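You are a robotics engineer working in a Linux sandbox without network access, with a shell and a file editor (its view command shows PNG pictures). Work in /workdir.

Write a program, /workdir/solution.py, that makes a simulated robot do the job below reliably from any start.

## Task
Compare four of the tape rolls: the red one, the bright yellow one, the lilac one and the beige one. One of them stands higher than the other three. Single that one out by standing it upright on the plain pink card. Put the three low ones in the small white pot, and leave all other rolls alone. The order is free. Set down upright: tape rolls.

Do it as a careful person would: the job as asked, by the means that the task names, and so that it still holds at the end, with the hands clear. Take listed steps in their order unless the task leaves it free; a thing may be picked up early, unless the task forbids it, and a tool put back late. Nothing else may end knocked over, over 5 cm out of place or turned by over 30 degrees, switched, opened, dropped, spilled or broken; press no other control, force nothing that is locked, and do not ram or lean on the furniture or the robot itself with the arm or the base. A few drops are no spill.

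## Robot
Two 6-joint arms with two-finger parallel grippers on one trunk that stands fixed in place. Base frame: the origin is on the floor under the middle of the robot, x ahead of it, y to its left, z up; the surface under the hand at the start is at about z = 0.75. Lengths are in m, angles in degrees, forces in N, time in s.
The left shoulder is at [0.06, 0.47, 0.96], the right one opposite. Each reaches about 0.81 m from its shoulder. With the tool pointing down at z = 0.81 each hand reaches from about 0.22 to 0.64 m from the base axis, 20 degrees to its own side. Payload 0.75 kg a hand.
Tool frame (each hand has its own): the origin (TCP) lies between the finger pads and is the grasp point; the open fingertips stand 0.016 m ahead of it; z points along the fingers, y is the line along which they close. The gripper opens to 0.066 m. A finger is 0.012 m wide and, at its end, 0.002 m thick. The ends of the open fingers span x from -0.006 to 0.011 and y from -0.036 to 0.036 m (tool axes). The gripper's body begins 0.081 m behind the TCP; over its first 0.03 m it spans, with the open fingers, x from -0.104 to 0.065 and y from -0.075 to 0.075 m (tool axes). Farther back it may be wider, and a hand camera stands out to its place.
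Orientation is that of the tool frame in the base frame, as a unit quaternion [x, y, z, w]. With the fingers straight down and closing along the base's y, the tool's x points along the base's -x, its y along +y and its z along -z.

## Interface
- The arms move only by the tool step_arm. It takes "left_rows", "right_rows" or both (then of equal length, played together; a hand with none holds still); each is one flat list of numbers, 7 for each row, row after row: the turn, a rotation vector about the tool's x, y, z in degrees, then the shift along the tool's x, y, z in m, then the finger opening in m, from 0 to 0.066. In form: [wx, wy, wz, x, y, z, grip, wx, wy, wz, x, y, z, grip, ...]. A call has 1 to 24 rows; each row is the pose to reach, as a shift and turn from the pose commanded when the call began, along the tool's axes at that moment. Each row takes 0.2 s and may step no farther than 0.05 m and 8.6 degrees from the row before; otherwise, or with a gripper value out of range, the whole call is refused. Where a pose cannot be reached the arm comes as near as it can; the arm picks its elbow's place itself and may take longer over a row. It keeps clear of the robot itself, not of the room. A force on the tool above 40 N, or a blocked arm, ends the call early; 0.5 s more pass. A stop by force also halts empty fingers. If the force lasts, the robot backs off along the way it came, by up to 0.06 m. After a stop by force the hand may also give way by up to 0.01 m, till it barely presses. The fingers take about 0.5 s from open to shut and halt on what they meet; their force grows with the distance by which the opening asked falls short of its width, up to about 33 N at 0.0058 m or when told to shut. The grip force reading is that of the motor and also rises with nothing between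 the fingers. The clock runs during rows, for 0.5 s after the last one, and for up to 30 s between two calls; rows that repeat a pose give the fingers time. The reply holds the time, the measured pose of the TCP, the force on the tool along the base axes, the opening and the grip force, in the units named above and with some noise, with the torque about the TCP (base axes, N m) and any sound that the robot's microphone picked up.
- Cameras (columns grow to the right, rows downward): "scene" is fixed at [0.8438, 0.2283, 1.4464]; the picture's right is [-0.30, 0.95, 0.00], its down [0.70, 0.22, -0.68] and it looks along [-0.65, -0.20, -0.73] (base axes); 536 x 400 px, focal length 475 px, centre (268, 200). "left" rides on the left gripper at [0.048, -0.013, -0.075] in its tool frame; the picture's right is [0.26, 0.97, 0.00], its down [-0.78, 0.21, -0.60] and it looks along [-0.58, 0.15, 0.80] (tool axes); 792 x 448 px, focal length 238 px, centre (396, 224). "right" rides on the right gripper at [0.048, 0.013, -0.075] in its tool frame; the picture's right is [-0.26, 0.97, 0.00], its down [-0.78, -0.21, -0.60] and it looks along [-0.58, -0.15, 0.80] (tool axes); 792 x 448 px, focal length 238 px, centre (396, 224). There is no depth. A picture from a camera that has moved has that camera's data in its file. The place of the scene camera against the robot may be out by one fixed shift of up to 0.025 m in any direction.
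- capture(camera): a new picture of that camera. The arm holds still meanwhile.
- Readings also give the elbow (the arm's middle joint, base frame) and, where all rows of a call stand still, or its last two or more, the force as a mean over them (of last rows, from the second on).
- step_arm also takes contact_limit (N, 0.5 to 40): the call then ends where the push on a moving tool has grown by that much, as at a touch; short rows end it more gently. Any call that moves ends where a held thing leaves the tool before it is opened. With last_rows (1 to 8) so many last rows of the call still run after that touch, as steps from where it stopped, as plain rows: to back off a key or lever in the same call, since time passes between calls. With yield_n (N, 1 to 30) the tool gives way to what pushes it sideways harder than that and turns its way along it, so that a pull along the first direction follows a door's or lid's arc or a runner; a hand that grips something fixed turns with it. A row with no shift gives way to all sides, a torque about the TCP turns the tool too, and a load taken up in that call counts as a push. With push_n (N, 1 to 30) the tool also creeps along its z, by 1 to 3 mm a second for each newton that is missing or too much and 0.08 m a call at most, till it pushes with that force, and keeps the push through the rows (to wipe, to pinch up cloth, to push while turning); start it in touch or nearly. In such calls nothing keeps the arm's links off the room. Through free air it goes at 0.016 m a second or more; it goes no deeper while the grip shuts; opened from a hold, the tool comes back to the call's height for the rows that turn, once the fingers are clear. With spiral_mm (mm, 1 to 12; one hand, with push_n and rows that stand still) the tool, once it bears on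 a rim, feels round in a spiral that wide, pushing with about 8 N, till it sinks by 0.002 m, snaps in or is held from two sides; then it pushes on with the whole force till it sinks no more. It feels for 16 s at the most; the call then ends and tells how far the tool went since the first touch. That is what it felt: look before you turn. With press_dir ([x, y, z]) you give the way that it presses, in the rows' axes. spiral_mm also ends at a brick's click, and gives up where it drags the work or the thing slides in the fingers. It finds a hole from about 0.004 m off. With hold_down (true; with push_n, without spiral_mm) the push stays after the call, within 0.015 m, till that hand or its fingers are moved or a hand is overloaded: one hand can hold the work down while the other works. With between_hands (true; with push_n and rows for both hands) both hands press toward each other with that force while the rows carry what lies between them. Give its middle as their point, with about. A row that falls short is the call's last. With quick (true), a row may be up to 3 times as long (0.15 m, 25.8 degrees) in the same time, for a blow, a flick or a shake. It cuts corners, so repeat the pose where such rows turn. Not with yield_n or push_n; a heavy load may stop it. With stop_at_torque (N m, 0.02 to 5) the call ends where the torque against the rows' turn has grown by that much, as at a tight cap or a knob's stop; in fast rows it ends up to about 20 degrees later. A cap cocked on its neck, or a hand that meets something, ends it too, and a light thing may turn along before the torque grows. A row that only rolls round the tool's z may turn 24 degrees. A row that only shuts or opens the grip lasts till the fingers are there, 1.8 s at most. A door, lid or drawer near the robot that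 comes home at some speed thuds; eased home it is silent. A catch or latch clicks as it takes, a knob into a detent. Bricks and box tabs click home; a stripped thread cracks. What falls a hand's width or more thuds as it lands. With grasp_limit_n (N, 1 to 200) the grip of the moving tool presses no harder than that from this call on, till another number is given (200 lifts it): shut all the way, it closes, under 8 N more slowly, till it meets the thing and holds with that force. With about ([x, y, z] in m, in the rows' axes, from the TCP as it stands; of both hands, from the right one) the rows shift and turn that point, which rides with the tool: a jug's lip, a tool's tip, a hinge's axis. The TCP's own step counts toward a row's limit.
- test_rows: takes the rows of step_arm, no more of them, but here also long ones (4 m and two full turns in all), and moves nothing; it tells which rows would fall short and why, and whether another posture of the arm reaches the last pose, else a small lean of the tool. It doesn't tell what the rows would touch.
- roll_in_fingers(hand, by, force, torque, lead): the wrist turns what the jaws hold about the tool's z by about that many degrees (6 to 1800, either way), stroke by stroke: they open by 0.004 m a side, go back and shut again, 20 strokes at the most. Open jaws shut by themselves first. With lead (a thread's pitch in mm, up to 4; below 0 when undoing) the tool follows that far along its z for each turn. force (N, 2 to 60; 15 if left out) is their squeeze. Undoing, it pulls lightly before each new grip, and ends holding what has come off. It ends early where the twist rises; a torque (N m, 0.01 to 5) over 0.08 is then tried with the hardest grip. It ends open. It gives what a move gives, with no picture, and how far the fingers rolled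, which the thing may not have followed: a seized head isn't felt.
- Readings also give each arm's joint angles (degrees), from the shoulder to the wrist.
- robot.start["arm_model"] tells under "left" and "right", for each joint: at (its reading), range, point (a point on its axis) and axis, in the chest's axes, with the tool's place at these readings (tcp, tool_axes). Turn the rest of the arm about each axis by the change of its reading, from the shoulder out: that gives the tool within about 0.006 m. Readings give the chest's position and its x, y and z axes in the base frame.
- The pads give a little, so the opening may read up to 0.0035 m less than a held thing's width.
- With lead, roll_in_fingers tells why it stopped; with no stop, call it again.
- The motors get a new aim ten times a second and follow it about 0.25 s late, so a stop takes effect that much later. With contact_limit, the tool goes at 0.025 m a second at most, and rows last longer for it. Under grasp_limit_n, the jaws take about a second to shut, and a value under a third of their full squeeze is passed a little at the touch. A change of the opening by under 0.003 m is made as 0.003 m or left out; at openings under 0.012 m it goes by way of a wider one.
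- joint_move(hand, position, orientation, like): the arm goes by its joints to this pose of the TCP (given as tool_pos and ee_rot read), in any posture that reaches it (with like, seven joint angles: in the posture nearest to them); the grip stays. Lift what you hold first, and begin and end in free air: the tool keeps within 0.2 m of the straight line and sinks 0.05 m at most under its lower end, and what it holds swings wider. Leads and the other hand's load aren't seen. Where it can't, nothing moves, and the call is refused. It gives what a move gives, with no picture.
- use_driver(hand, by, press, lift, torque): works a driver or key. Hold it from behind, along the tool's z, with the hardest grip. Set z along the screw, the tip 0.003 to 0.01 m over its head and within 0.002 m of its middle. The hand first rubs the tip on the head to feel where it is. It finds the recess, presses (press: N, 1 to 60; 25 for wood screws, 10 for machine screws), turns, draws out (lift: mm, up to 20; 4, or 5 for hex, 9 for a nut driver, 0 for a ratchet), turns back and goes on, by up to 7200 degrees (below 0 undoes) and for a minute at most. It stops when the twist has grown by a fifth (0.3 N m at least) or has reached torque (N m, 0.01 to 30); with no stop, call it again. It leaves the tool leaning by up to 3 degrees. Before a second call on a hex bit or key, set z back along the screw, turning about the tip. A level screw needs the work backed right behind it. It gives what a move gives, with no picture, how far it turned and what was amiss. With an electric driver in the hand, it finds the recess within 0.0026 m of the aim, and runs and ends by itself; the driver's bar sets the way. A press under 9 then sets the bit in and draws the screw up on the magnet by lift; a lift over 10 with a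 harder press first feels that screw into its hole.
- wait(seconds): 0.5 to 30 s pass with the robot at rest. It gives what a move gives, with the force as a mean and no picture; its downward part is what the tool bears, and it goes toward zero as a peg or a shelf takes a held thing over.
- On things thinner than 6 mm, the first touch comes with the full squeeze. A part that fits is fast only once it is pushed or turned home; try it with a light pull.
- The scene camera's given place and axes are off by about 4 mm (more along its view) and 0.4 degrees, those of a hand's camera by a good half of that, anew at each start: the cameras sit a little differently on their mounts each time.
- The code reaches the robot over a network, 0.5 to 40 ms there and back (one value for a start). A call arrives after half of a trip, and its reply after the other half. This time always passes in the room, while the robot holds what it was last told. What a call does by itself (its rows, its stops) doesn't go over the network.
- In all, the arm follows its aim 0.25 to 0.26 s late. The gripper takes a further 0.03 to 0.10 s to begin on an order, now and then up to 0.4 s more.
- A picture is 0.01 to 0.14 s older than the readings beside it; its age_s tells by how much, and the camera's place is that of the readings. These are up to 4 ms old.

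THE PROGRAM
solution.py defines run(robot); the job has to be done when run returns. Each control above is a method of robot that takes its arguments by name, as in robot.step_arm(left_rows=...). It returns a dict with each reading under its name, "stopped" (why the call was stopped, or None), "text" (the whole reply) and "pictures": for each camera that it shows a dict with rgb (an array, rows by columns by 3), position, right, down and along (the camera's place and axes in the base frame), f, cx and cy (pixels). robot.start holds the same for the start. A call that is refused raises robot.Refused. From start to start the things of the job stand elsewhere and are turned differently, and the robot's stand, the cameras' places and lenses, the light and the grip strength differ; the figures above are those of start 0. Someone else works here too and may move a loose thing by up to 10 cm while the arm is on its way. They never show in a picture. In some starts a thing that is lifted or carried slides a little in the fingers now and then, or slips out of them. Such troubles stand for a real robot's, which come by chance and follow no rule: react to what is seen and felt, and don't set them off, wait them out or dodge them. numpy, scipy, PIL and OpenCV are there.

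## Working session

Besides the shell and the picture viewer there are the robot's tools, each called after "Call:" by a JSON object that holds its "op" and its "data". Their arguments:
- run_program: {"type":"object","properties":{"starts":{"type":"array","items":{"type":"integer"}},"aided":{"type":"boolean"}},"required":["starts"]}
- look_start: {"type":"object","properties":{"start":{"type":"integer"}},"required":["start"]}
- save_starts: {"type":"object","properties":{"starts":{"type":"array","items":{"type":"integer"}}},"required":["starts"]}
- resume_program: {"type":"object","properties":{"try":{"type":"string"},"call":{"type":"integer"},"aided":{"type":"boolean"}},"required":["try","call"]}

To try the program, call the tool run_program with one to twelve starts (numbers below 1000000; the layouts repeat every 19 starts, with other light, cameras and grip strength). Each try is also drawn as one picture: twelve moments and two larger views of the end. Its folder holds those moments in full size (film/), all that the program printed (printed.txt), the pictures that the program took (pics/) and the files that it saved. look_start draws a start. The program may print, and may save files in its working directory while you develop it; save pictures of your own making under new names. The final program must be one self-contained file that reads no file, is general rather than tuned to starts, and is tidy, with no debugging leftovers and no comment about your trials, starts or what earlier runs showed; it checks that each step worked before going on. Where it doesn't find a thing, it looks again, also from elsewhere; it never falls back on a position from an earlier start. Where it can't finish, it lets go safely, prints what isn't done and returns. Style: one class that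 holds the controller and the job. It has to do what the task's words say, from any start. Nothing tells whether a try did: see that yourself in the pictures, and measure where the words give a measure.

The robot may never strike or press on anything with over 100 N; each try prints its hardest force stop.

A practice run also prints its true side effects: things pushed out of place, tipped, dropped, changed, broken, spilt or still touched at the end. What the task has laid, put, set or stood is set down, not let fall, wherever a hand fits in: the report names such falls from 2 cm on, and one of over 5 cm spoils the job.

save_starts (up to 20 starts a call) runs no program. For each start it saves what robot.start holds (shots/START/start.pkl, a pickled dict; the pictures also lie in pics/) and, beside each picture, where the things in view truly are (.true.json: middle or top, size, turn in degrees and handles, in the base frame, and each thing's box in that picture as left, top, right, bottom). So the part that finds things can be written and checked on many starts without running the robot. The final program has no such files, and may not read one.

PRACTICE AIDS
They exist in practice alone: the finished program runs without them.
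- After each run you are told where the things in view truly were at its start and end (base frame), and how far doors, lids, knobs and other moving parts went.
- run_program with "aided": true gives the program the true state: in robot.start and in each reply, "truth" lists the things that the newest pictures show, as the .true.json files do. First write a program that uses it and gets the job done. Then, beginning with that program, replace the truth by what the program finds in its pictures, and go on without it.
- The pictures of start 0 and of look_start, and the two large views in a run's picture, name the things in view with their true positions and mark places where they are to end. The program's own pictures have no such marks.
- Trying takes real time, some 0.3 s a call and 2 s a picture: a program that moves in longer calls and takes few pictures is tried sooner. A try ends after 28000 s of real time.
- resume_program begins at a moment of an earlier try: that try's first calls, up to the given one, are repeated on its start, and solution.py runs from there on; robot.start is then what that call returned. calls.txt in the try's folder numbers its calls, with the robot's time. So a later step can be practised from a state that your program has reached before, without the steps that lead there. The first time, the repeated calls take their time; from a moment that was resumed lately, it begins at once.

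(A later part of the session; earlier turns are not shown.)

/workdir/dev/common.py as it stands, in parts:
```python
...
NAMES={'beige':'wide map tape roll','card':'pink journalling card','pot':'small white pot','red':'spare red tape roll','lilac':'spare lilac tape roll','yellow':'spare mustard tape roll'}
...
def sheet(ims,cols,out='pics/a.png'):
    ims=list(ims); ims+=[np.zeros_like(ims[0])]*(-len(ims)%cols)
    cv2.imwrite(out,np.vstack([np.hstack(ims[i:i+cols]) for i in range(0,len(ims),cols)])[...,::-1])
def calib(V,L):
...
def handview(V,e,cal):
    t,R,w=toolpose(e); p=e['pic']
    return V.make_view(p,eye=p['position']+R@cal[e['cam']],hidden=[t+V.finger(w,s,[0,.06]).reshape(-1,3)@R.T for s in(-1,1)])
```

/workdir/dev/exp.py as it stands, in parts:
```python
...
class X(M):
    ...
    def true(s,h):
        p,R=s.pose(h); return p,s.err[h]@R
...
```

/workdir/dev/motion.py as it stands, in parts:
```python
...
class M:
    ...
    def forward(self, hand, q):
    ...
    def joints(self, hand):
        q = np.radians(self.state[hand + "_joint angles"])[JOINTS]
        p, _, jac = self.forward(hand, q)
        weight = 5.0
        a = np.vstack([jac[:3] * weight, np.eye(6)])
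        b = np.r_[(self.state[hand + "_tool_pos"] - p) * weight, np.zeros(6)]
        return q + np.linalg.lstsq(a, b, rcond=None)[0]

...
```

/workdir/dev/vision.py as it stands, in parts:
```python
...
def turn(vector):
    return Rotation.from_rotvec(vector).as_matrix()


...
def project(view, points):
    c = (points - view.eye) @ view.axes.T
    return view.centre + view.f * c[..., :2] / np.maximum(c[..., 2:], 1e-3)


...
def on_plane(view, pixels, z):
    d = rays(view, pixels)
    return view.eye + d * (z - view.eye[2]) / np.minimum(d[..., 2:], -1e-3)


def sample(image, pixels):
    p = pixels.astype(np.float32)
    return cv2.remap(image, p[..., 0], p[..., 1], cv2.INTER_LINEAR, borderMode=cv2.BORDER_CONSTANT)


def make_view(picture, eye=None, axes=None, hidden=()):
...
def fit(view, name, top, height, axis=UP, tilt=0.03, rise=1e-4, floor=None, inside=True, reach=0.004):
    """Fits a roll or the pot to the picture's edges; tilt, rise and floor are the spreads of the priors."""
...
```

View /workdir/pics/a.png

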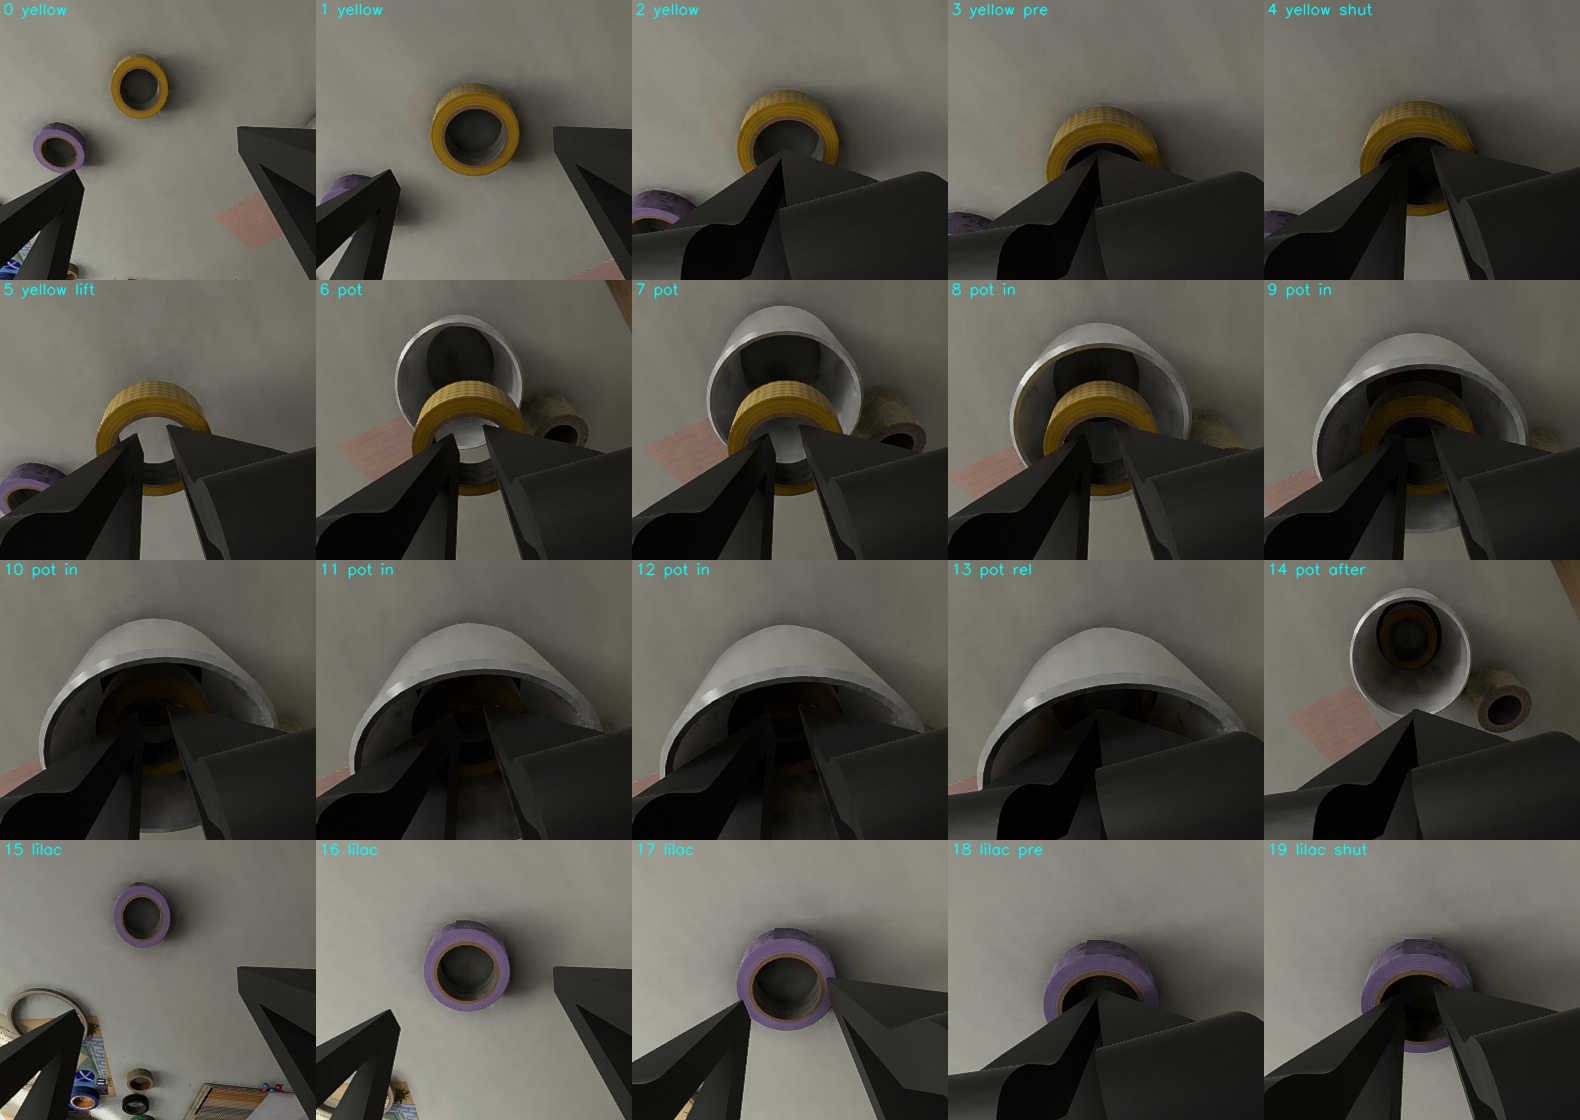

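```bash
cd /workdir; cat dev/base.py | head -40; cat dev/e4.py; cat dev/t10.py | head -40; python3 - <<'EOF'
import pickle,json,glob,collections
s=pickle.load(open('shots/0/start.pkl','rb')); print([k for k in s]); print({k:(v.shape if hasattr(v,'shape') else v) for k,v in s['pictures']['scene'].items()})
c=collections.Counter()
for i in range(19):
    for f in glob.glob(f'shots/{i}/pics/*.true.json'):
        for t in json.load(open(f))['things']: c[t['name']]+=1
print(c)
EOF
```

```text
import numpy as np, pickle, json
from scipy.spatial.transform import Rotation as Rot
DOWN=np.diag([-1.,1.,-1.])
def Rz(d): return Rot.from_euler('z',d,degrees=True).as_matrix()
class B:
    def __init__(s,robot):
        s.r=robot; s.last=robot.start; s.grip={'left':0.066,'right':0.066}; s.log=[]
        s.truth={}; s.up(robot.start)
        s.cmd={h:s.pose(h) for h in ('left','right')}
    def up(s,rep):
        for t in rep.get('truth') or []:
            s.truth[t['name']]=t
        if 'left_tool_pos' in rep: s.last=rep
        return rep
    def pose(s,h):
        return np.array(s.last[h+'_tool_pos']),Rot.from_quat(s.last[h+'_ee_rot']).as_matrix()
    def go(s,h,p,R=None,grip=None,step=0.03,hold=0,**kw):
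        p0,R0=s.cmd[h]
        if R is None: R=R0
        if grip is not None: s.grip[h]=grip
        d=R0.T@(np.array(p)-p0); w=Rot.from_matrix(R0.T@R).as_rotvec(degrees=True)
        n=int(max(1,np.ceil(np.linalg.norm(d)/step),np.ceil(np.linalg.norm(w)/8)))
        rows=[]
        for i in list(range(1,n+1))+[n]*hold:
            rows+=list(w*i/n)+list(d*i/n)+[s.grip[h]]
        rep=s.up(s.r.step_arm(**{h+'_rows':[float(x) for x in rows]},**kw))
        s.cmd[h]=(np.array(p,float),R)
        q,Q=s.pose(h)
        print(h,'t',rep['t'],'cmd',np.round(p,4),'err mm',np.round((q-p)*1000,1),'rot',np.round(Rot.from_matrix(Q@R.T).as_rotvec(degrees=True),2),'F',rep[h+'_contact_force'],'w',rep[h+'_width'],rep[h+'_grip_force'],rep['stopped'],list(rep.get('pictures') or []))
        return rep
    def cap(s,c,tag=''):
        rep=s.up(s.r.capture(camera=c))
        s.log.append(dict(tag=tag,cam=c,pic=rep['pictures'][c],truth=rep.get('truth'),state={k:v for k,v in s.last.items() if k not in('pictures','truth','text','arm_model')}))
        return rep
    def save(s):
        pickle.dump(s.log,open('log.pkl','wb'))
def toolR(h,p,tilt,dyaw=0):
    sh=np.array([0.06,0.47 if h=='left' else -0.47]); d=np.array(p[:2])-sh
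    return Rz(np.degrees(np.arctan2(d[1],d[0]))+dyaw)@Rot.from_euler('y',-tilt,degrees=True).as_matrix()@DOWN
def run(robot):
    b=M(robot); rng=np.random.default_rng(int(robot.start['left_tool_pos'][0]*1e4))
    def park(h):
        p=np.array([0.27,0.36 if h=='left' else -0.36,1.0]); b.move(h,[(p,attitude(b.bearing(h,p)[0],0))])
    park('right')
    for h in ('left','right'):
        for n,full in NAMES.items():
            if full not in b.truth: continue
            c=np.array(b.truth[full]['centre']); top=b.truth[full]['foot_top_z'][1]
            o='right' if h=='left' else 'left'
            if b.bearing(h,c)[1]>b.bearing(o,c)[1]: continue
            lean=max(b.least_lean(h,[c[0],c[1],top+0.09]),np.radians(rng.choice([0,6,15])))
            yaw=b.bearing(h,c)[0]; R=attitude(yaw,lean)
            for k,dz in enumerate((0.13,0.075,0.04)):
                c=np.array(b.truth[full]['centre'])
                p=np.array([c[0],c[1],top+dz])
                if k==0:
                    p[2]=max(p[2],0.89); p[:2]-=0.03*np.array([np.cos(yaw),np.sin(yaw)])
                    q=b.pose(h)[0].copy(); q[2]=max(q[2],0.89)
                    b.move(h,[(q,b.pose(h)[1]),(p,R)])
                else: b.move(h,[(p,R)],step=0.015)
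                b.cap(h,name=n,dz=dz)
            q=b.pose(h)[0]+[0,0,0.06]; b.move(h,[(q,R)])
        park(h)
    b.cap('scene',name='end')
    b.save()
from common import *
import vision as V
obs={n:[] for n in('red','lilac','yellow','beige','pot')}
H={'pot':.07,'beige':.045}
for r in sys.argv[1:]:
    L=pickle.load(open(f'runs/{r}/log.pkl','rb')); cal=calib(V,L)
    for e in L:
        n=e['name'].replace('tall','beige')
        if n in('card','end'): continue
        v=handview(V,e,cal); t=[t for t in e['truth'] if t['name']==NAMES[n]]
        if not t: continue
        t=t[0]; h=H.get(n,.015); c=np.r_[t['centre'][:2],.75+h]
        q=max((V.fit(v,n,c+[dx,dy,0],h,tilt=.08) for dx in (-.012,0,.012) for dy in (-.012,0,.012)),key=lambda q:q.match)
        if q.match>.5: obs[n].append([v,q,e])
core={n:V.CORE for n in obs}
for n,O in obs.items():
    h=H.get(n,.015)
    for it in range(6):
        N=None; V.CORE=core[n]
        for o in O:
            v,q,e=o; q=o[1]=V.fit(v,n,q.top,h,axis=q.axis,tilt=.2,reach=.003)
            P,T,Out,K,D=V.contour(v,n,q.top,q.axis,h); win=3 if it<3 else 2
            f,nm,st,seen=V.find_edges(v,P,T,Out,K,V.TINT[n],win); sl=V.pixel_slopes(v,P,nm); miss=((f-V.project(v,P))*nm).sum(1)
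            b=np.linalg.svd(q.axis[None])[2][1:]; Jp=np.c_[sl,np.cross(P-q.top,sl)@b.T]; rad=(sl*Out).sum(1); ax=-(sl@q.axis)
            if n=='pot':
                dd=np.array([d for r_,d in V.POT_WALL]); W=np.array([np.interp(D,dd,np.eye(len(dd))[k]) for k in range(len(dd))]).T
                Js=np.c_[rad*((K=='rise')&(D==0)),rad*((K=='rise')&(D>0)),ax*((K=='rise')&(D>0)),(rad*(K=='any'))[:,None]*W]
                sg=np.r_[1,1,.05,.01,np.ones(len(dd)-1)*.5]*1e-3
            else:
                Js=np.c_[rad*(K=='rise'),rad*(K=='tint'),ax*D/h]; sg=np.array([1,1,1])*1e-3
            w=np.sqrt(np.clip(st/10,0,1)/(1+(miss/(.4*win))**2))[:,None]; Jp=Jp*w; Js=Js*w; m=miss*w[:,0]
            Pr=np.eye(len(m))-Jp@np.linalg.pinv(Jp)
            if N is None: N=np.diag(1/sg**2); g=0
            N=N+Js.T@Pr@Js; g=g+Js.T@Pr@m
        x=np.linalg.solve(N,g)
        if n=='pot':
            V.POT_RINGS=[(V.POT_RINGS[0][0]+x[0],0,'rise'),(V.POT_RINGS[1][0]+x[1],V.POT_RINGS[1][1]+x[2],'rise')]
            V.POT_WALL=[(r_+d_,z) for (r_,z),d_ in zip(V.POT_WALL,x[3:])]
        else:
            V.HOLE[n]+=x[0]; core[n]+=x[1]-x[0]; h+=x[2]
['stopped', 'text', 't', 'left_tool_pos', 'left_ee_rot', 'left_contact_force', 'left_ft_torque', 'left_width', 'left_grip_force', 'left_joint angles', 'left_elbow', 'right_tool_pos', 'right_ee_rot', 'right_contact_force', 'right_ft_torque', 'right_width', 'right_grip_force', 'right_joint angles', 'right_elbow', 'chest position', 'chest axes', 'pictures', 'arm_model']
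{'position': (3,), 'right': (3,), 'down': (3,), 'along': (3,), 'f': 474.6, 'cx': 268.0, 'cy': 200.0, 'age_s': 0.124, 'rgb': (400, 536, 3)}
Counter({'bead page marker': 63, 'wide map tape roll': 57, 'pink journalling card': 57, 'spare red tape roll': 57, 'spare lilac tape roll': 57, 'spare mustard tape roll': 57, 'small white pot': 57, 'double-sided tape roll': 42, 'white cup': 39, 'small kraft tape roll': 36, 'curl of backing paper': 36, 'playground photo': 30, 'botanical book page': 30, 'pen cap': 12, 'black tape roll': 9, 'navy tape roll': 6, 'black journal pen': 3, 'wide lime tape roll': 3, 'meadow sticker photo': 3, 'squared page': 3})
```

```bash
cd /workdir; cat > dev/t11.py <<'EOF'
from common import *
import vision as V
ims=[]
for i in range(0,20):
    s=pickle.load(open(f'shots/{i}/start.pkl','rb')); v=V.make_view(s['pictures']['scene'])
    g=np.stack(np.meshgrid(np.arange(0.45,-0.45,-.0025),np.arange(0.78,0.15,-.0025),[.765]),-1)[:,:,0][...,[1,0,2]]
    im=V.sample(v.rgb,V.project(v,g))*(150/v.level)
    im=np.clip(im,0,255).astype(np.uint8); cv2.putText(im,str(i),(3,14),0,.5,(0,255,255),1); ims.append(im)
sheet(ims,5)
EOF
python3 dev/t11.py
```

```text
(no output)
```

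View /workdir/pics/a.png

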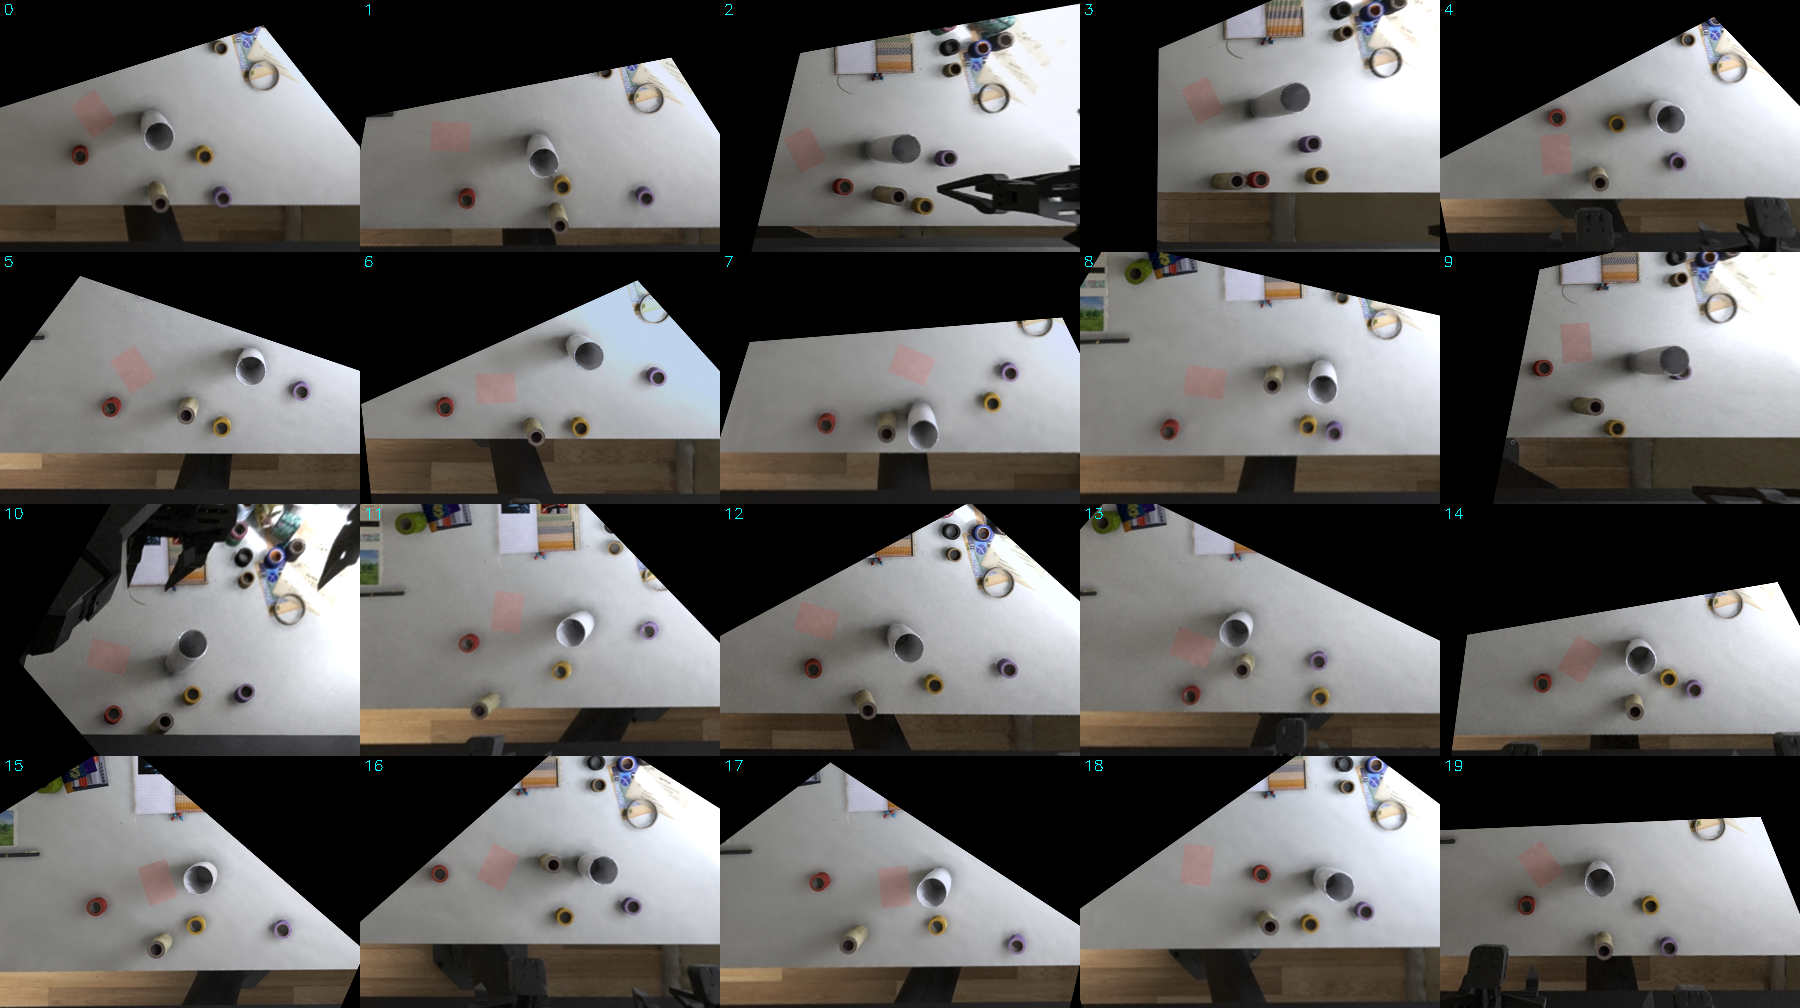

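```bash
cd /workdir; cat > dev/t12.py <<'EOF'
from common import *
import vision as V, collections
S=collections.defaultdict(list)
def col(v,c,r):
    a=np.linspace(0,6.28,32)[:,None]; p=c+r*(np.cos(a)*[1,0,0]+np.sin(a)*[0,1,0]); px=V.project(v,p)[None]
    ok=V.sample(v.free,px)[0]>.99
    return np.median(V.sample(v.rgb,px)[0][ok],0)/v.level if ok.sum()>8 else None
def add(tag,v,c,r):
    k=col(v,c,r)
    if k is not None:
        l=np.log(k+.03); S[tag].append([l[0]-l[1],l[2]-l[1],k.max()])
for i in range(39):
    s=pickle.load(open(f'shots/{i}/start.pkl','rb')); v=V.make_view(s['pictures']['scene'])
    T=json.load(open(glob.glob(f'shots/{i}/pics/*scene*.true.json')[0]))['things']
    offs=[]
    for n in('red','yellow','lilac'):
        t=[t for t in T if t['name']==NAMES[n]][0]; b=t['box']; c=V.on_plane(v,np.array([(b[0]+b[2])/2-.5,(b[1]+b[3])/2-.5]),.7575); offs.append(c-t['centre'])
    off=np.median(offs,0)*[1,1,0]
    for t in T:
        n={b:a for a,b in NAMES.items()}.get(t['name'],t['name'])
        if 'centre' not in t or 'foot_top_z' not in t: continue
        c=np.r_[t['centre'][:2],t['foot_top_z'][1]]+off
        if n in V.HOLE:
            q=V.fit(v,n,c,t['size'][2],tilt=.005); add('scene '+n,v,q.top,.019); add('scene hole '+n,v,q.top,.009); S['match '+n].append([q.match,*((q.top-c)*1e3)[1:]])
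        elif n=='pot':
            q=V.fit(v,n,c,.07,tilt=.005); S['match '+n].append([q.match,*((q.top-c)*1e3)[1:]])
        elif n=='card': add('scene card',v,c,.02)
        elif 'roll' in n: add('scene '+n,v,c,t['size'][0]/2-.003)
for r in glob.glob('runs/006*'):
    L=pickle.load(open(f'{r}/log.pkl','rb')); cal=calib(V,L)
    for e in L:
        n=e['name'].replace('tall','beige')
        if n in('end','pot'): continue
        v=handview(V,e,cal); t=[t for t in e['truth'] if t['name']==NAMES[n]]
        if not t: continue
        t=t[0]; h=t['size'][2]; c=np.r_[t['centre'][:2],.75+h]
        if n=='card': add('hand card',v,c,.015); continue
        q=max((V.fit(v,n,c+[dx,dy,0],h,tilt=.08) for dx in (-.012,0,.012) for dy in (-.012,0,.012)),key=lambda q:q.match)
        if q.match>.5: add('hand '+n,v,q.top,.019); add('hand hole '+n,v,q.top,.009)
for k in sorted(S):
    a=np.array(S[k]); print('%-30s'%k,len(a),*[np.percentile(a[:,j],[0,10,50,90,100]) for j in range(3)])
EOF
time python3 dev/t12.py
```

```text
hand beige                     9 [0.07 0.08 0.08 0.09 0.1 ] [-0.1  -0.09 -0.07 -0.05 -0.05] [0.51 0.54 0.6  0.66 0.66]
hand card                      12 [0.17 0.17 0.17 0.18 0.19] [-0.03 -0.02 -0.01 -0.    0.  ] [0.99 1.01 1.09 1.12 1.15]
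hand hole beige                9 [0.14 0.16 0.25 0.28 0.3 ] [-0.13 -0.06  0.05  0.07  0.09] [0.06 0.07 0.1  0.14 0.14]
hand hole lilac                12 [0.01 0.02 0.03 0.04 0.05] [-0.09 -0.09 -0.07 -0.06 -0.06] [0.23 0.24 0.27 0.3  0.3 ]
hand hole red                  12 [-0.    0.01  0.02  0.03  0.05] [-0.17 -0.1  -0.05 -0.04 -0.03] [0.15 0.18 0.29 0.35 0.38]
hand hole yellow               11 [0.01 0.02 0.02 0.03 0.05] [-0.09 -0.07 -0.06 -0.03 -0.02] [0.31 0.31 0.33 0.35 0.35]
hand lilac                     12 [0.16 0.16 0.16 0.17 0.17] [0.34 0.34 0.35 0.37 0.37] [0.84 0.85 0.87 0.97 1.03]
hand red                       12 [1.07 1.07 1.11 1.14 1.15] [-0.18 -0.18 -0.16 -0.11 -0.11] [0.7  0.72 0.81 0.92 0.95]
hand yellow                    11 [0.25 0.25 0.27 0.28 0.28] [-1.56 -1.47 -1.42 -1.28 -1.23] [0.97 0.99 1.02 1.04 1.04]
match beige                    39 [0.79 0.94 0.97 1.   1.  ] [-24.77 -12.55  -0.67   5.23  14.96] [-28.21 -20.65 -11.26  -7.55  -1.98]
match lilac                    39 [0.36 0.79 0.89 0.93 0.94] [-66.12 -34.62  -2.65   5.94  65.64] [-89.69 -50.05 -24.46 -11.14  46.6 ]
match pot                      39 [0.66 0.77 0.86 0.9  0.93] [-34.49 -14.28  -2.77   5.14  14.97] [-33.62 -25.72 -18.31 -10.96  -7.61]
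match red                      39 [0.71 0.8  0.95 0.98 1.  ] [-53.28 -21.49   5.44  21.34  32.39] [-79.78 -51.66 -41.07 -29.07 -25.79]
match yellow                   39 [0.71 0.74 0.83 0.93 0.95] [-44.93 -26.82  -5.4    6.74  19.05] [-70.22 -45.42 -30.13 -17.74 -13.6 ]
scene beige                    39 [0.07 0.08 0.09 0.11 0.15] [-0.14 -0.12 -0.1  -0.07 -0.05] [0.45 0.49 0.59 0.65 0.67]
scene black tape roll          2 [-0.03 -0.03 -0.02 -0.02 -0.01] [0.01 0.01 0.02 0.02 0.03] [0.85 0.86 0.91 0.95 0.97]
scene card                     39 [0.17 0.18 0.2  0.21 0.22] [-0.05 -0.05 -0.03 -0.01  0.  ] [0.77 0.87 0.97 1.1  1.19]
scene double-sided tape roll   16 [0.01 0.02 0.03 0.05 0.08] [-0.1  -0.07 -0.03  0.01  0.02] [0.19 1.14 1.23 1.45 1.46]
scene hole beige               39 [0.16 0.2  0.27 0.36 0.49] [-0.2  -0.1  -0.01  0.06  0.08] [0.04 0.07 0.12 0.2  0.24]
scene hole lilac               39 [-0.01  0.01  0.04  0.11  0.13] [-0.2  -0.15 -0.06 -0.02  0.03] [0.13 0.18 0.29 0.37 0.49]
scene hole red                 39 [-0.01  0.02  0.04  0.08  0.1 ] [-0.14 -0.13 -0.08 -0.05 -0.05] [0.16 0.17 0.24 0.29 0.39]
scene hole yellow              39 [0.01 0.02 0.04 0.08 0.11] [-0.24 -0.18 -0.08 -0.03 -0.01] [0.16 0.17 0.26 0.34 0.38]
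scene lilac                    39 [0.1  0.11 0.13 0.15 0.16] [0.17 0.21 0.25 0.29 0.34] [0.7  0.84 0.99 1.16 1.23]
scene navy tape roll           2 [-0.04 -0.02  0.02  0.07  0.08] [-0.08 -0.06  0.    0.07  0.08] [0.35 0.38 0.51 0.63 0.66]
scene red                      39 [0.59 0.64 0.83 0.91 0.94] [-0.27 -0.24 -0.19 -0.15 -0.09] [0.52 0.57 0.66 0.75 0.85]
scene small kraft tape roll    11 [0.   0.04 0.11 0.14 0.17] [-0.27 -0.24 -0.15 -0.05 -0.02] [0.39 0.43 0.9  1.07 1.08]
scene wide lime tape roll      1 [-0.07 -0.07 -0.07 -0.07 -0.07] [-0.85 -0.85 -0.85 -0.85 -0.85] [0.43 0.43 0.43 0.43 0.43]
scene yellow                   39 [0.16 0.19 0.21 0.23 0.25] [-0.95 -0.84 -0.72 -0.56 -0.46] [0.71 0.81 0.97 1.09 1.13]
real	0m35.779s
user	0m35.565s
sys	0m0.261s
```

```bash
cd /workdir; cat > dev/t13.py <<'EOF'
from common import *
import vision as V, motion, types
D={}
for r in sorted(glob.glob('runs/006*')):
    L=pickle.load(open(f'{r}/log.pkl','rb')); cal=calib(V,L); k=int(r.split('start')[1])
    s=pickle.load(open(f'shots/{k}/start.pkl','rb')); m=motion.M(types.SimpleNamespace(start=s))
    for e in L:
        if e['cam']=='scene': continue
        v=handview(V,e,cal); h=e['cam']; m.state=e['state']; q=m.joints(h); p,R,J=m.forward(h,q)
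        for t in e['truth']:
            n={b:a for a,b in NAMES.items()}.get(t['name'])
            if n in(None,'card'): continue
            H={'pot':.07,'beige':.044}.get(n,.015); c=np.r_[t['centre'][:2],.75+H]
            if np.linalg.norm(c-v.eye)>.24 or (c-v.eye)@v.axes[2]<.06: continue
            f=max((V.fit(v,n,c+[dx,dy,0],H,tilt=.08) for dx in (-.012,0,.012) for dy in (-.012,0,.012)),key=lambda q:q.match)
            f=V.fit(v,n,f.top,H,axis=f.axis,tilt=.1,reach=.002)
            if f.match>.7 and f.seen>.9:
                w=np.cross(f.axis,V.UP); top=p+V.turn(w)@(f.top-p)
                D.setdefault((k,h),[]).append(dict(n=n,q=q,p=p,R=R,J=J,w=w,dp=c-top,arm=top-p,sp=f.spread[3:5].mean(),own=n==e['name'].replace('tall','beige')))
pickle.dump(D,open('dev/tilt.pkl','wb'))
EOF
python3 dev/t13.py; cat > dev/t14.py <<'EOF'
from common import *
D=pickle.load(open('dev/tilt.pkl','rb'))
for k,O in D.items():
    A=np.vstack([o['J'][3:5] for o in O]); b=np.concatenate([o['w'][:2] for o in O]); W=np.repeat([1/np.hypot(o['sp'],.008) for o in O],2)
    x=np.linalg.solve((A*W[:,None]**2).T@A+np.eye(6)/.05**2,(A*W[:,None]**2).T@b)
    print(k,len(O),'dq',np.degrees(x),'rms const %.2f joint %.2f'%(np.degrees((b.reshape(-1,2)-b.reshape(-1,2).mean(0)).std()),np.degrees((b-A@x).std())))
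    if k[0] in(3,12):
      for o in O: print('   ',o['n'].ljust(6),o['own']*1,o['p'],'lean %4.1f'%np.degrees(np.arccos(-o['R'][2,2])),'w',np.degrees(o['w'][:2]),'res',np.degrees(o['w'][:2]-o['J'][3:5]@x),'sp %.1f'%np.degrees(o['sp']),'dp',o['dp']*1e3)
EOF
python3 dev/t14.py
```

```text
(12, 'left') 5 dq [ 0.   -0.56 -0.56 -2.97 -0.54  0.07] rms const 0.44 joint 0.43
    pot    1 [0.46 0.02 0.86] lean  8.3 w [ 0.85 -3.52] res [ 0.17 -0.21] sp 0.2 dp [-2.77 -5.75  0.83]
    beige  0 [0.35 0.25 0.9 ] lean 16.0 w [-0.   -2.81] res [-0.95 -0.  ] sp 0.3 dp [-8.48 -1.06 -3.69]
    red    1 [0.35 0.25 0.9 ] lean 16.0 w [ 1.24 -2.36] res [0.29 0.44] sp 0.8 dp [-1.31 -7.08  4.81]
    red    1 [0.37 0.23 0.84] lean 15.7 w [ 1.35 -2.56] res [0.64 0.06] sp 0.6 dp [-2.29 -6.08  3.13]
    red    1 [0.37 0.23 0.81] lean 15.1 w [ 1.02 -2.58] res [ 0.51 -0.11] sp 0.5 dp [-1.89 15.67  2.24]
(12, 'right') 5 dq [ 0.    0.15  0.15  3.69  0.2  -1.04] rms const 0.69 joint 0.51
    lilac  1 [ 0.35 -0.27  0.9 ] lean  0.4 w [3.27 2.91] res [0.94 0.73] sp 1.2 dp [-3.12 -6.16  5.16]
    lilac  1 [ 0.37 -0.25  0.84] lean  0.3 w [2.35 2.82] res [0.28 0.78] sp 0.9 dp [-0.75 -3.75  4.12]
    lilac  1 [ 0.37 -0.25  0.81] lean  0.2 w [2.43 1.83] res [ 0.56 -0.07] sp 0.7 dp [-1.13 -3.21  2.92]
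    yellow 1 [ 0.33 -0.07  0.84] lean  6.0 w [0.92 2.38] res [-0.4  -0.46] sp 0.8 dp [-1.29 -6.42  5.63]
    yellow 1 [ 0.33 -0.07  0.81] lean  5.7 w [1.05 2.39] res [-0.18 -0.31] sp 0.6 dp [-0.16 -5.58  4.8 ]
(18, 'right') 16 dq [ 0.   -0.03 -0.03 -0.32 -0.02 -1.03] rms const 0.42 joint 0.38
(3, 'left') 3 dq [ 0.   -0.24 -0.24  0.38 -0.27 -0.11] rms const 0.22 joint 0.21
    beige  1 [0.31 0.12 0.93] lean 14.9 w [-0.98 -0.16] res [-0.19  0.01] sp 0.4 dp [-0.77  5.19 -0.24]
    beige  1 [0.33 0.09 0.87] lean 14.6 w [-0.63  0.08] res [0.15 0.28] sp 0.3 dp [ 0.5   3.63 -0.32]
    beige  1 [0.33 0.09 0.84] lean 15.3 w [-0.78 -0.57] res [-0.02 -0.35] sp 0.3 dp [ 3.15  1.81 -1.36]
(3, 'right') 16 dq [ 0.    0.23  0.23  4.82  0.26 -5.38] rms const 0.67 joint 0.46
    pot    1 [ 0.5  -0.03  0.95] lean 20.2 w [0.22 2.57] res [-1.38 -0.04] sp 0.2 dp [-1.81 -4.94  2.22]
    red    1 [ 0.32 -0.03  0.89] lean 14.4 w [1.07 3.58] res [0.14 0.54] sp 0.9 dp [  1.09 -12.52   4.41]
    beige  0 [ 0.33 -0.    0.85] lean 15.5 w [2.06 2.08] res [ 1.25 -0.8 ] sp 0.5 dp [  0.19 -10.34  -3.05]
    red    1 [ 0.33 -0.    0.85] lean 15.5 w [0.67 3.31] res [-0.14  0.44] sp 0.6 dp [  2.86 -12.07   3.16]
    beige  0 [ 0.33 -0.    0.81] lean 15.2 w [1.51 2.17] res [ 0.78 -0.52] sp 0.4 dp [ 2.24 -8.78 -2.05]
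    red    1 [ 0.33 -0.    0.81] lean 15.2 w [0.57 3.13] res [-0.15  0.43] sp 0.5 dp [  3.18 -11.66   2.87]
    lilac  1 [ 0.4  -0.15  0.9 ] lean  6.5 w [2.94 3.27] res [0.6  0.17] sp 1.1 dp [-1.73 -8.53  2.88]
    red    0 [ 0.42 -0.14  0.84] lean  5.8 w [2.14 3.21] res [-0.12  0.19] sp 0.4 dp [ -4.07 -12.91   3.63]
    lilac  1 [ 0.42 -0.14  0.84] lean  5.8 w [2.92 2.99] res [ 0.66 -0.03] sp 0.8 dp [-0.91 -9.27  3.  ]
    red    0 [ 0.43 -0.13  0.81] lean  6.6 w [2.02 3.18] res [-0.03  0.33] sp 0.3 dp [ -2.69 -12.38   2.39]
    lilac  1 [ 0.43 -0.13  0.81] lean  6.6 w [2.48 2.9 ] res [0.43 0.05] sp 0.6 dp [-0.05 -8.79  2.58]
    yellow 1 [ 0.33 -0.17  0.9 ] lean  0.5 w [2.58 3.96] res [0.29 0.33] sp 1.2 dp [-3.01 -8.82  6.33]
    lilac  0 [ 0.34 -0.15  0.84] lean  0.2 w [2.29 3.84] res [0.17 0.4 ] sp 0.8 dp [-2.56 -6.72  5.03]
    yellow 1 [ 0.34 -0.15  0.84] lean  0.2 w [2.27 3.58] res [0.15 0.14] sp 0.9 dp [-1.22 -8.46  4.76]
    lilac  0 [ 0.34 -0.15  0.81] lean  0.1 w [1.98 3.46] res [0.01 0.21] sp 0.6 dp [-1.82 -7.04  3.71]
    yellow 1 [ 0.34 -0.15  0.81] lean  0.1 w [1.84 3.28] res [-0.12  0.03] sp 0.7 dp [-0.71 -8.39  4.  ]
(6, 'left') 5 dq [ 0.    0.34  0.34  7.19  0.29 -0.49] rms const 0.87 joint 0.35
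(6, 'right') 9 dq [ 0.    0.26  0.26 -1.19  0.31  1.2 ] rms const 0.40 joint 0.28
```

```bash
cd /workdir; python3 - <<'EOF'
import sys; sys.path.insert(0,'dev')
from common import *
ims=[]
for i in (2,10,21,29):
    s=pickle.load(open(f'shots/{i}/start.pkl','rb')); ims.append(cv2.resize(s['pictures']['scene']['rgb'],None,fx=1.6,fy=1.6,interpolation=cv2.INTER_CUBIC))
sheet(ims,2)
for i in range(19):
    T={t['name']:t for t in json.load(open(glob.glob(f'shots/{i}/pics/*scene*.true.json')[0]))['things']}
    print(i,' '.join('%s %.2f/%.2f'%(n[:3],*[np.hypot(T[f]['centre'][0]-.06,T[f]['centre'][1]-s) for s in(.47,-.47)]) for n,f in NAMES.items()))
EOF
```

```text
0 bei 0.49/0.56 car 0.50/0.80 pot 0.59/0.66 red 0.40/0.78 lil 0.64/0.41 yel 0.64/0.51
1 bei 0.55/0.46 car 0.45/0.79 pot 0.59/0.59 red 0.37/0.69 lil 0.78/0.30 yel 0.59/0.48
2 bei 0.51/0.53 car 0.43/0.76 pot 0.56/0.60 red 0.43/0.63 lil 0.70/0.45 yel 0.60/0.42
3 bei 0.46/0.62 car 0.59/0.77 pot 0.67/0.65 red 0.54/0.54 lil 0.71/0.50 yel 0.68/0.42
4 bei 0.48/0.59 car 0.43/0.70 pot 0.71/0.55 red 0.51/0.75 lil 0.68/0.43 yel 0.60/0.62
5 bei 0.57/0.56 car 0.52/0.74 pot 0.77/0.53 red 0.42/0.74 lil 0.84/0.40 yel 0.62/0.47
6 bei 0.52/0.57 car 0.51/0.70 pot 0.74/0.62 red 0.39/0.79 lil 0.86/0.44 yel 0.63/0.47
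7 bei 0.50/0.59 car 0.64/0.61 pot 0.59/0.52 red 0.38/0.72 lil 0.84/0.45 yel 0.76/0.41
8 bei 0.66/0.58 car 0.51/0.71 pot 0.76/0.50 red 0.37/0.74 lil 0.72/0.37 yel 0.67/0.43
9 bei 0.51/0.64 car 0.62/0.74 pot 0.70/0.59 red 0.51/0.77 lil 0.77/0.51 yel 0.55/0.53
10 bei 0.45/0.55 car 0.46/0.74 pot 0.58/0.58 red 0.36/0.67 lil 0.69/0.40 yel 0.56/0.51
11 bei 0.38/0.66 car 0.57/0.73 pot 0.69/0.56 red 0.45/0.76 lil 0.83/0.44 yel 0.58/0.52
12 bei 0.43/0.62 car 0.49/0.82 pot 0.60/0.63 red 0.39/0.77 lil 0.79/0.38 yel 0.61/0.48
13 bei 0.53/0.60 car 0.46/0.74 pot 0.59/0.67 red 0.38/0.69 lil 0.69/0.46 yel 0.66/0.40
14 bei 0.56/0.48 car 0.50/0.66 pot 0.64/0.55 red 0.40/0.71 lil 0.72/0.38 yel 0.67/0.44
15 bei 0.49/0.59 car 0.58/0.68 pot 0.68/0.61 red 0.43/0.78 lil 0.78/0.37 yel 0.59/0.54
16 bei 0.68/0.62 car 0.58/0.71 pot 0.76/0.55 red 0.48/0.82 lil 0.80/0.40 yel 0.64/0.50
17 bei 0.46/0.64 car 0.61/0.62 pot 0.71/0.55 red 0.50/0.78 lil 0.81/0.30 yel 0.65/0.48
18 bei 0.58/0.55 car 0.55/0.77 pot 0.76/0.52 red 0.64/0.64 lil 0.81/0.39 yel 0.67/0.46
```

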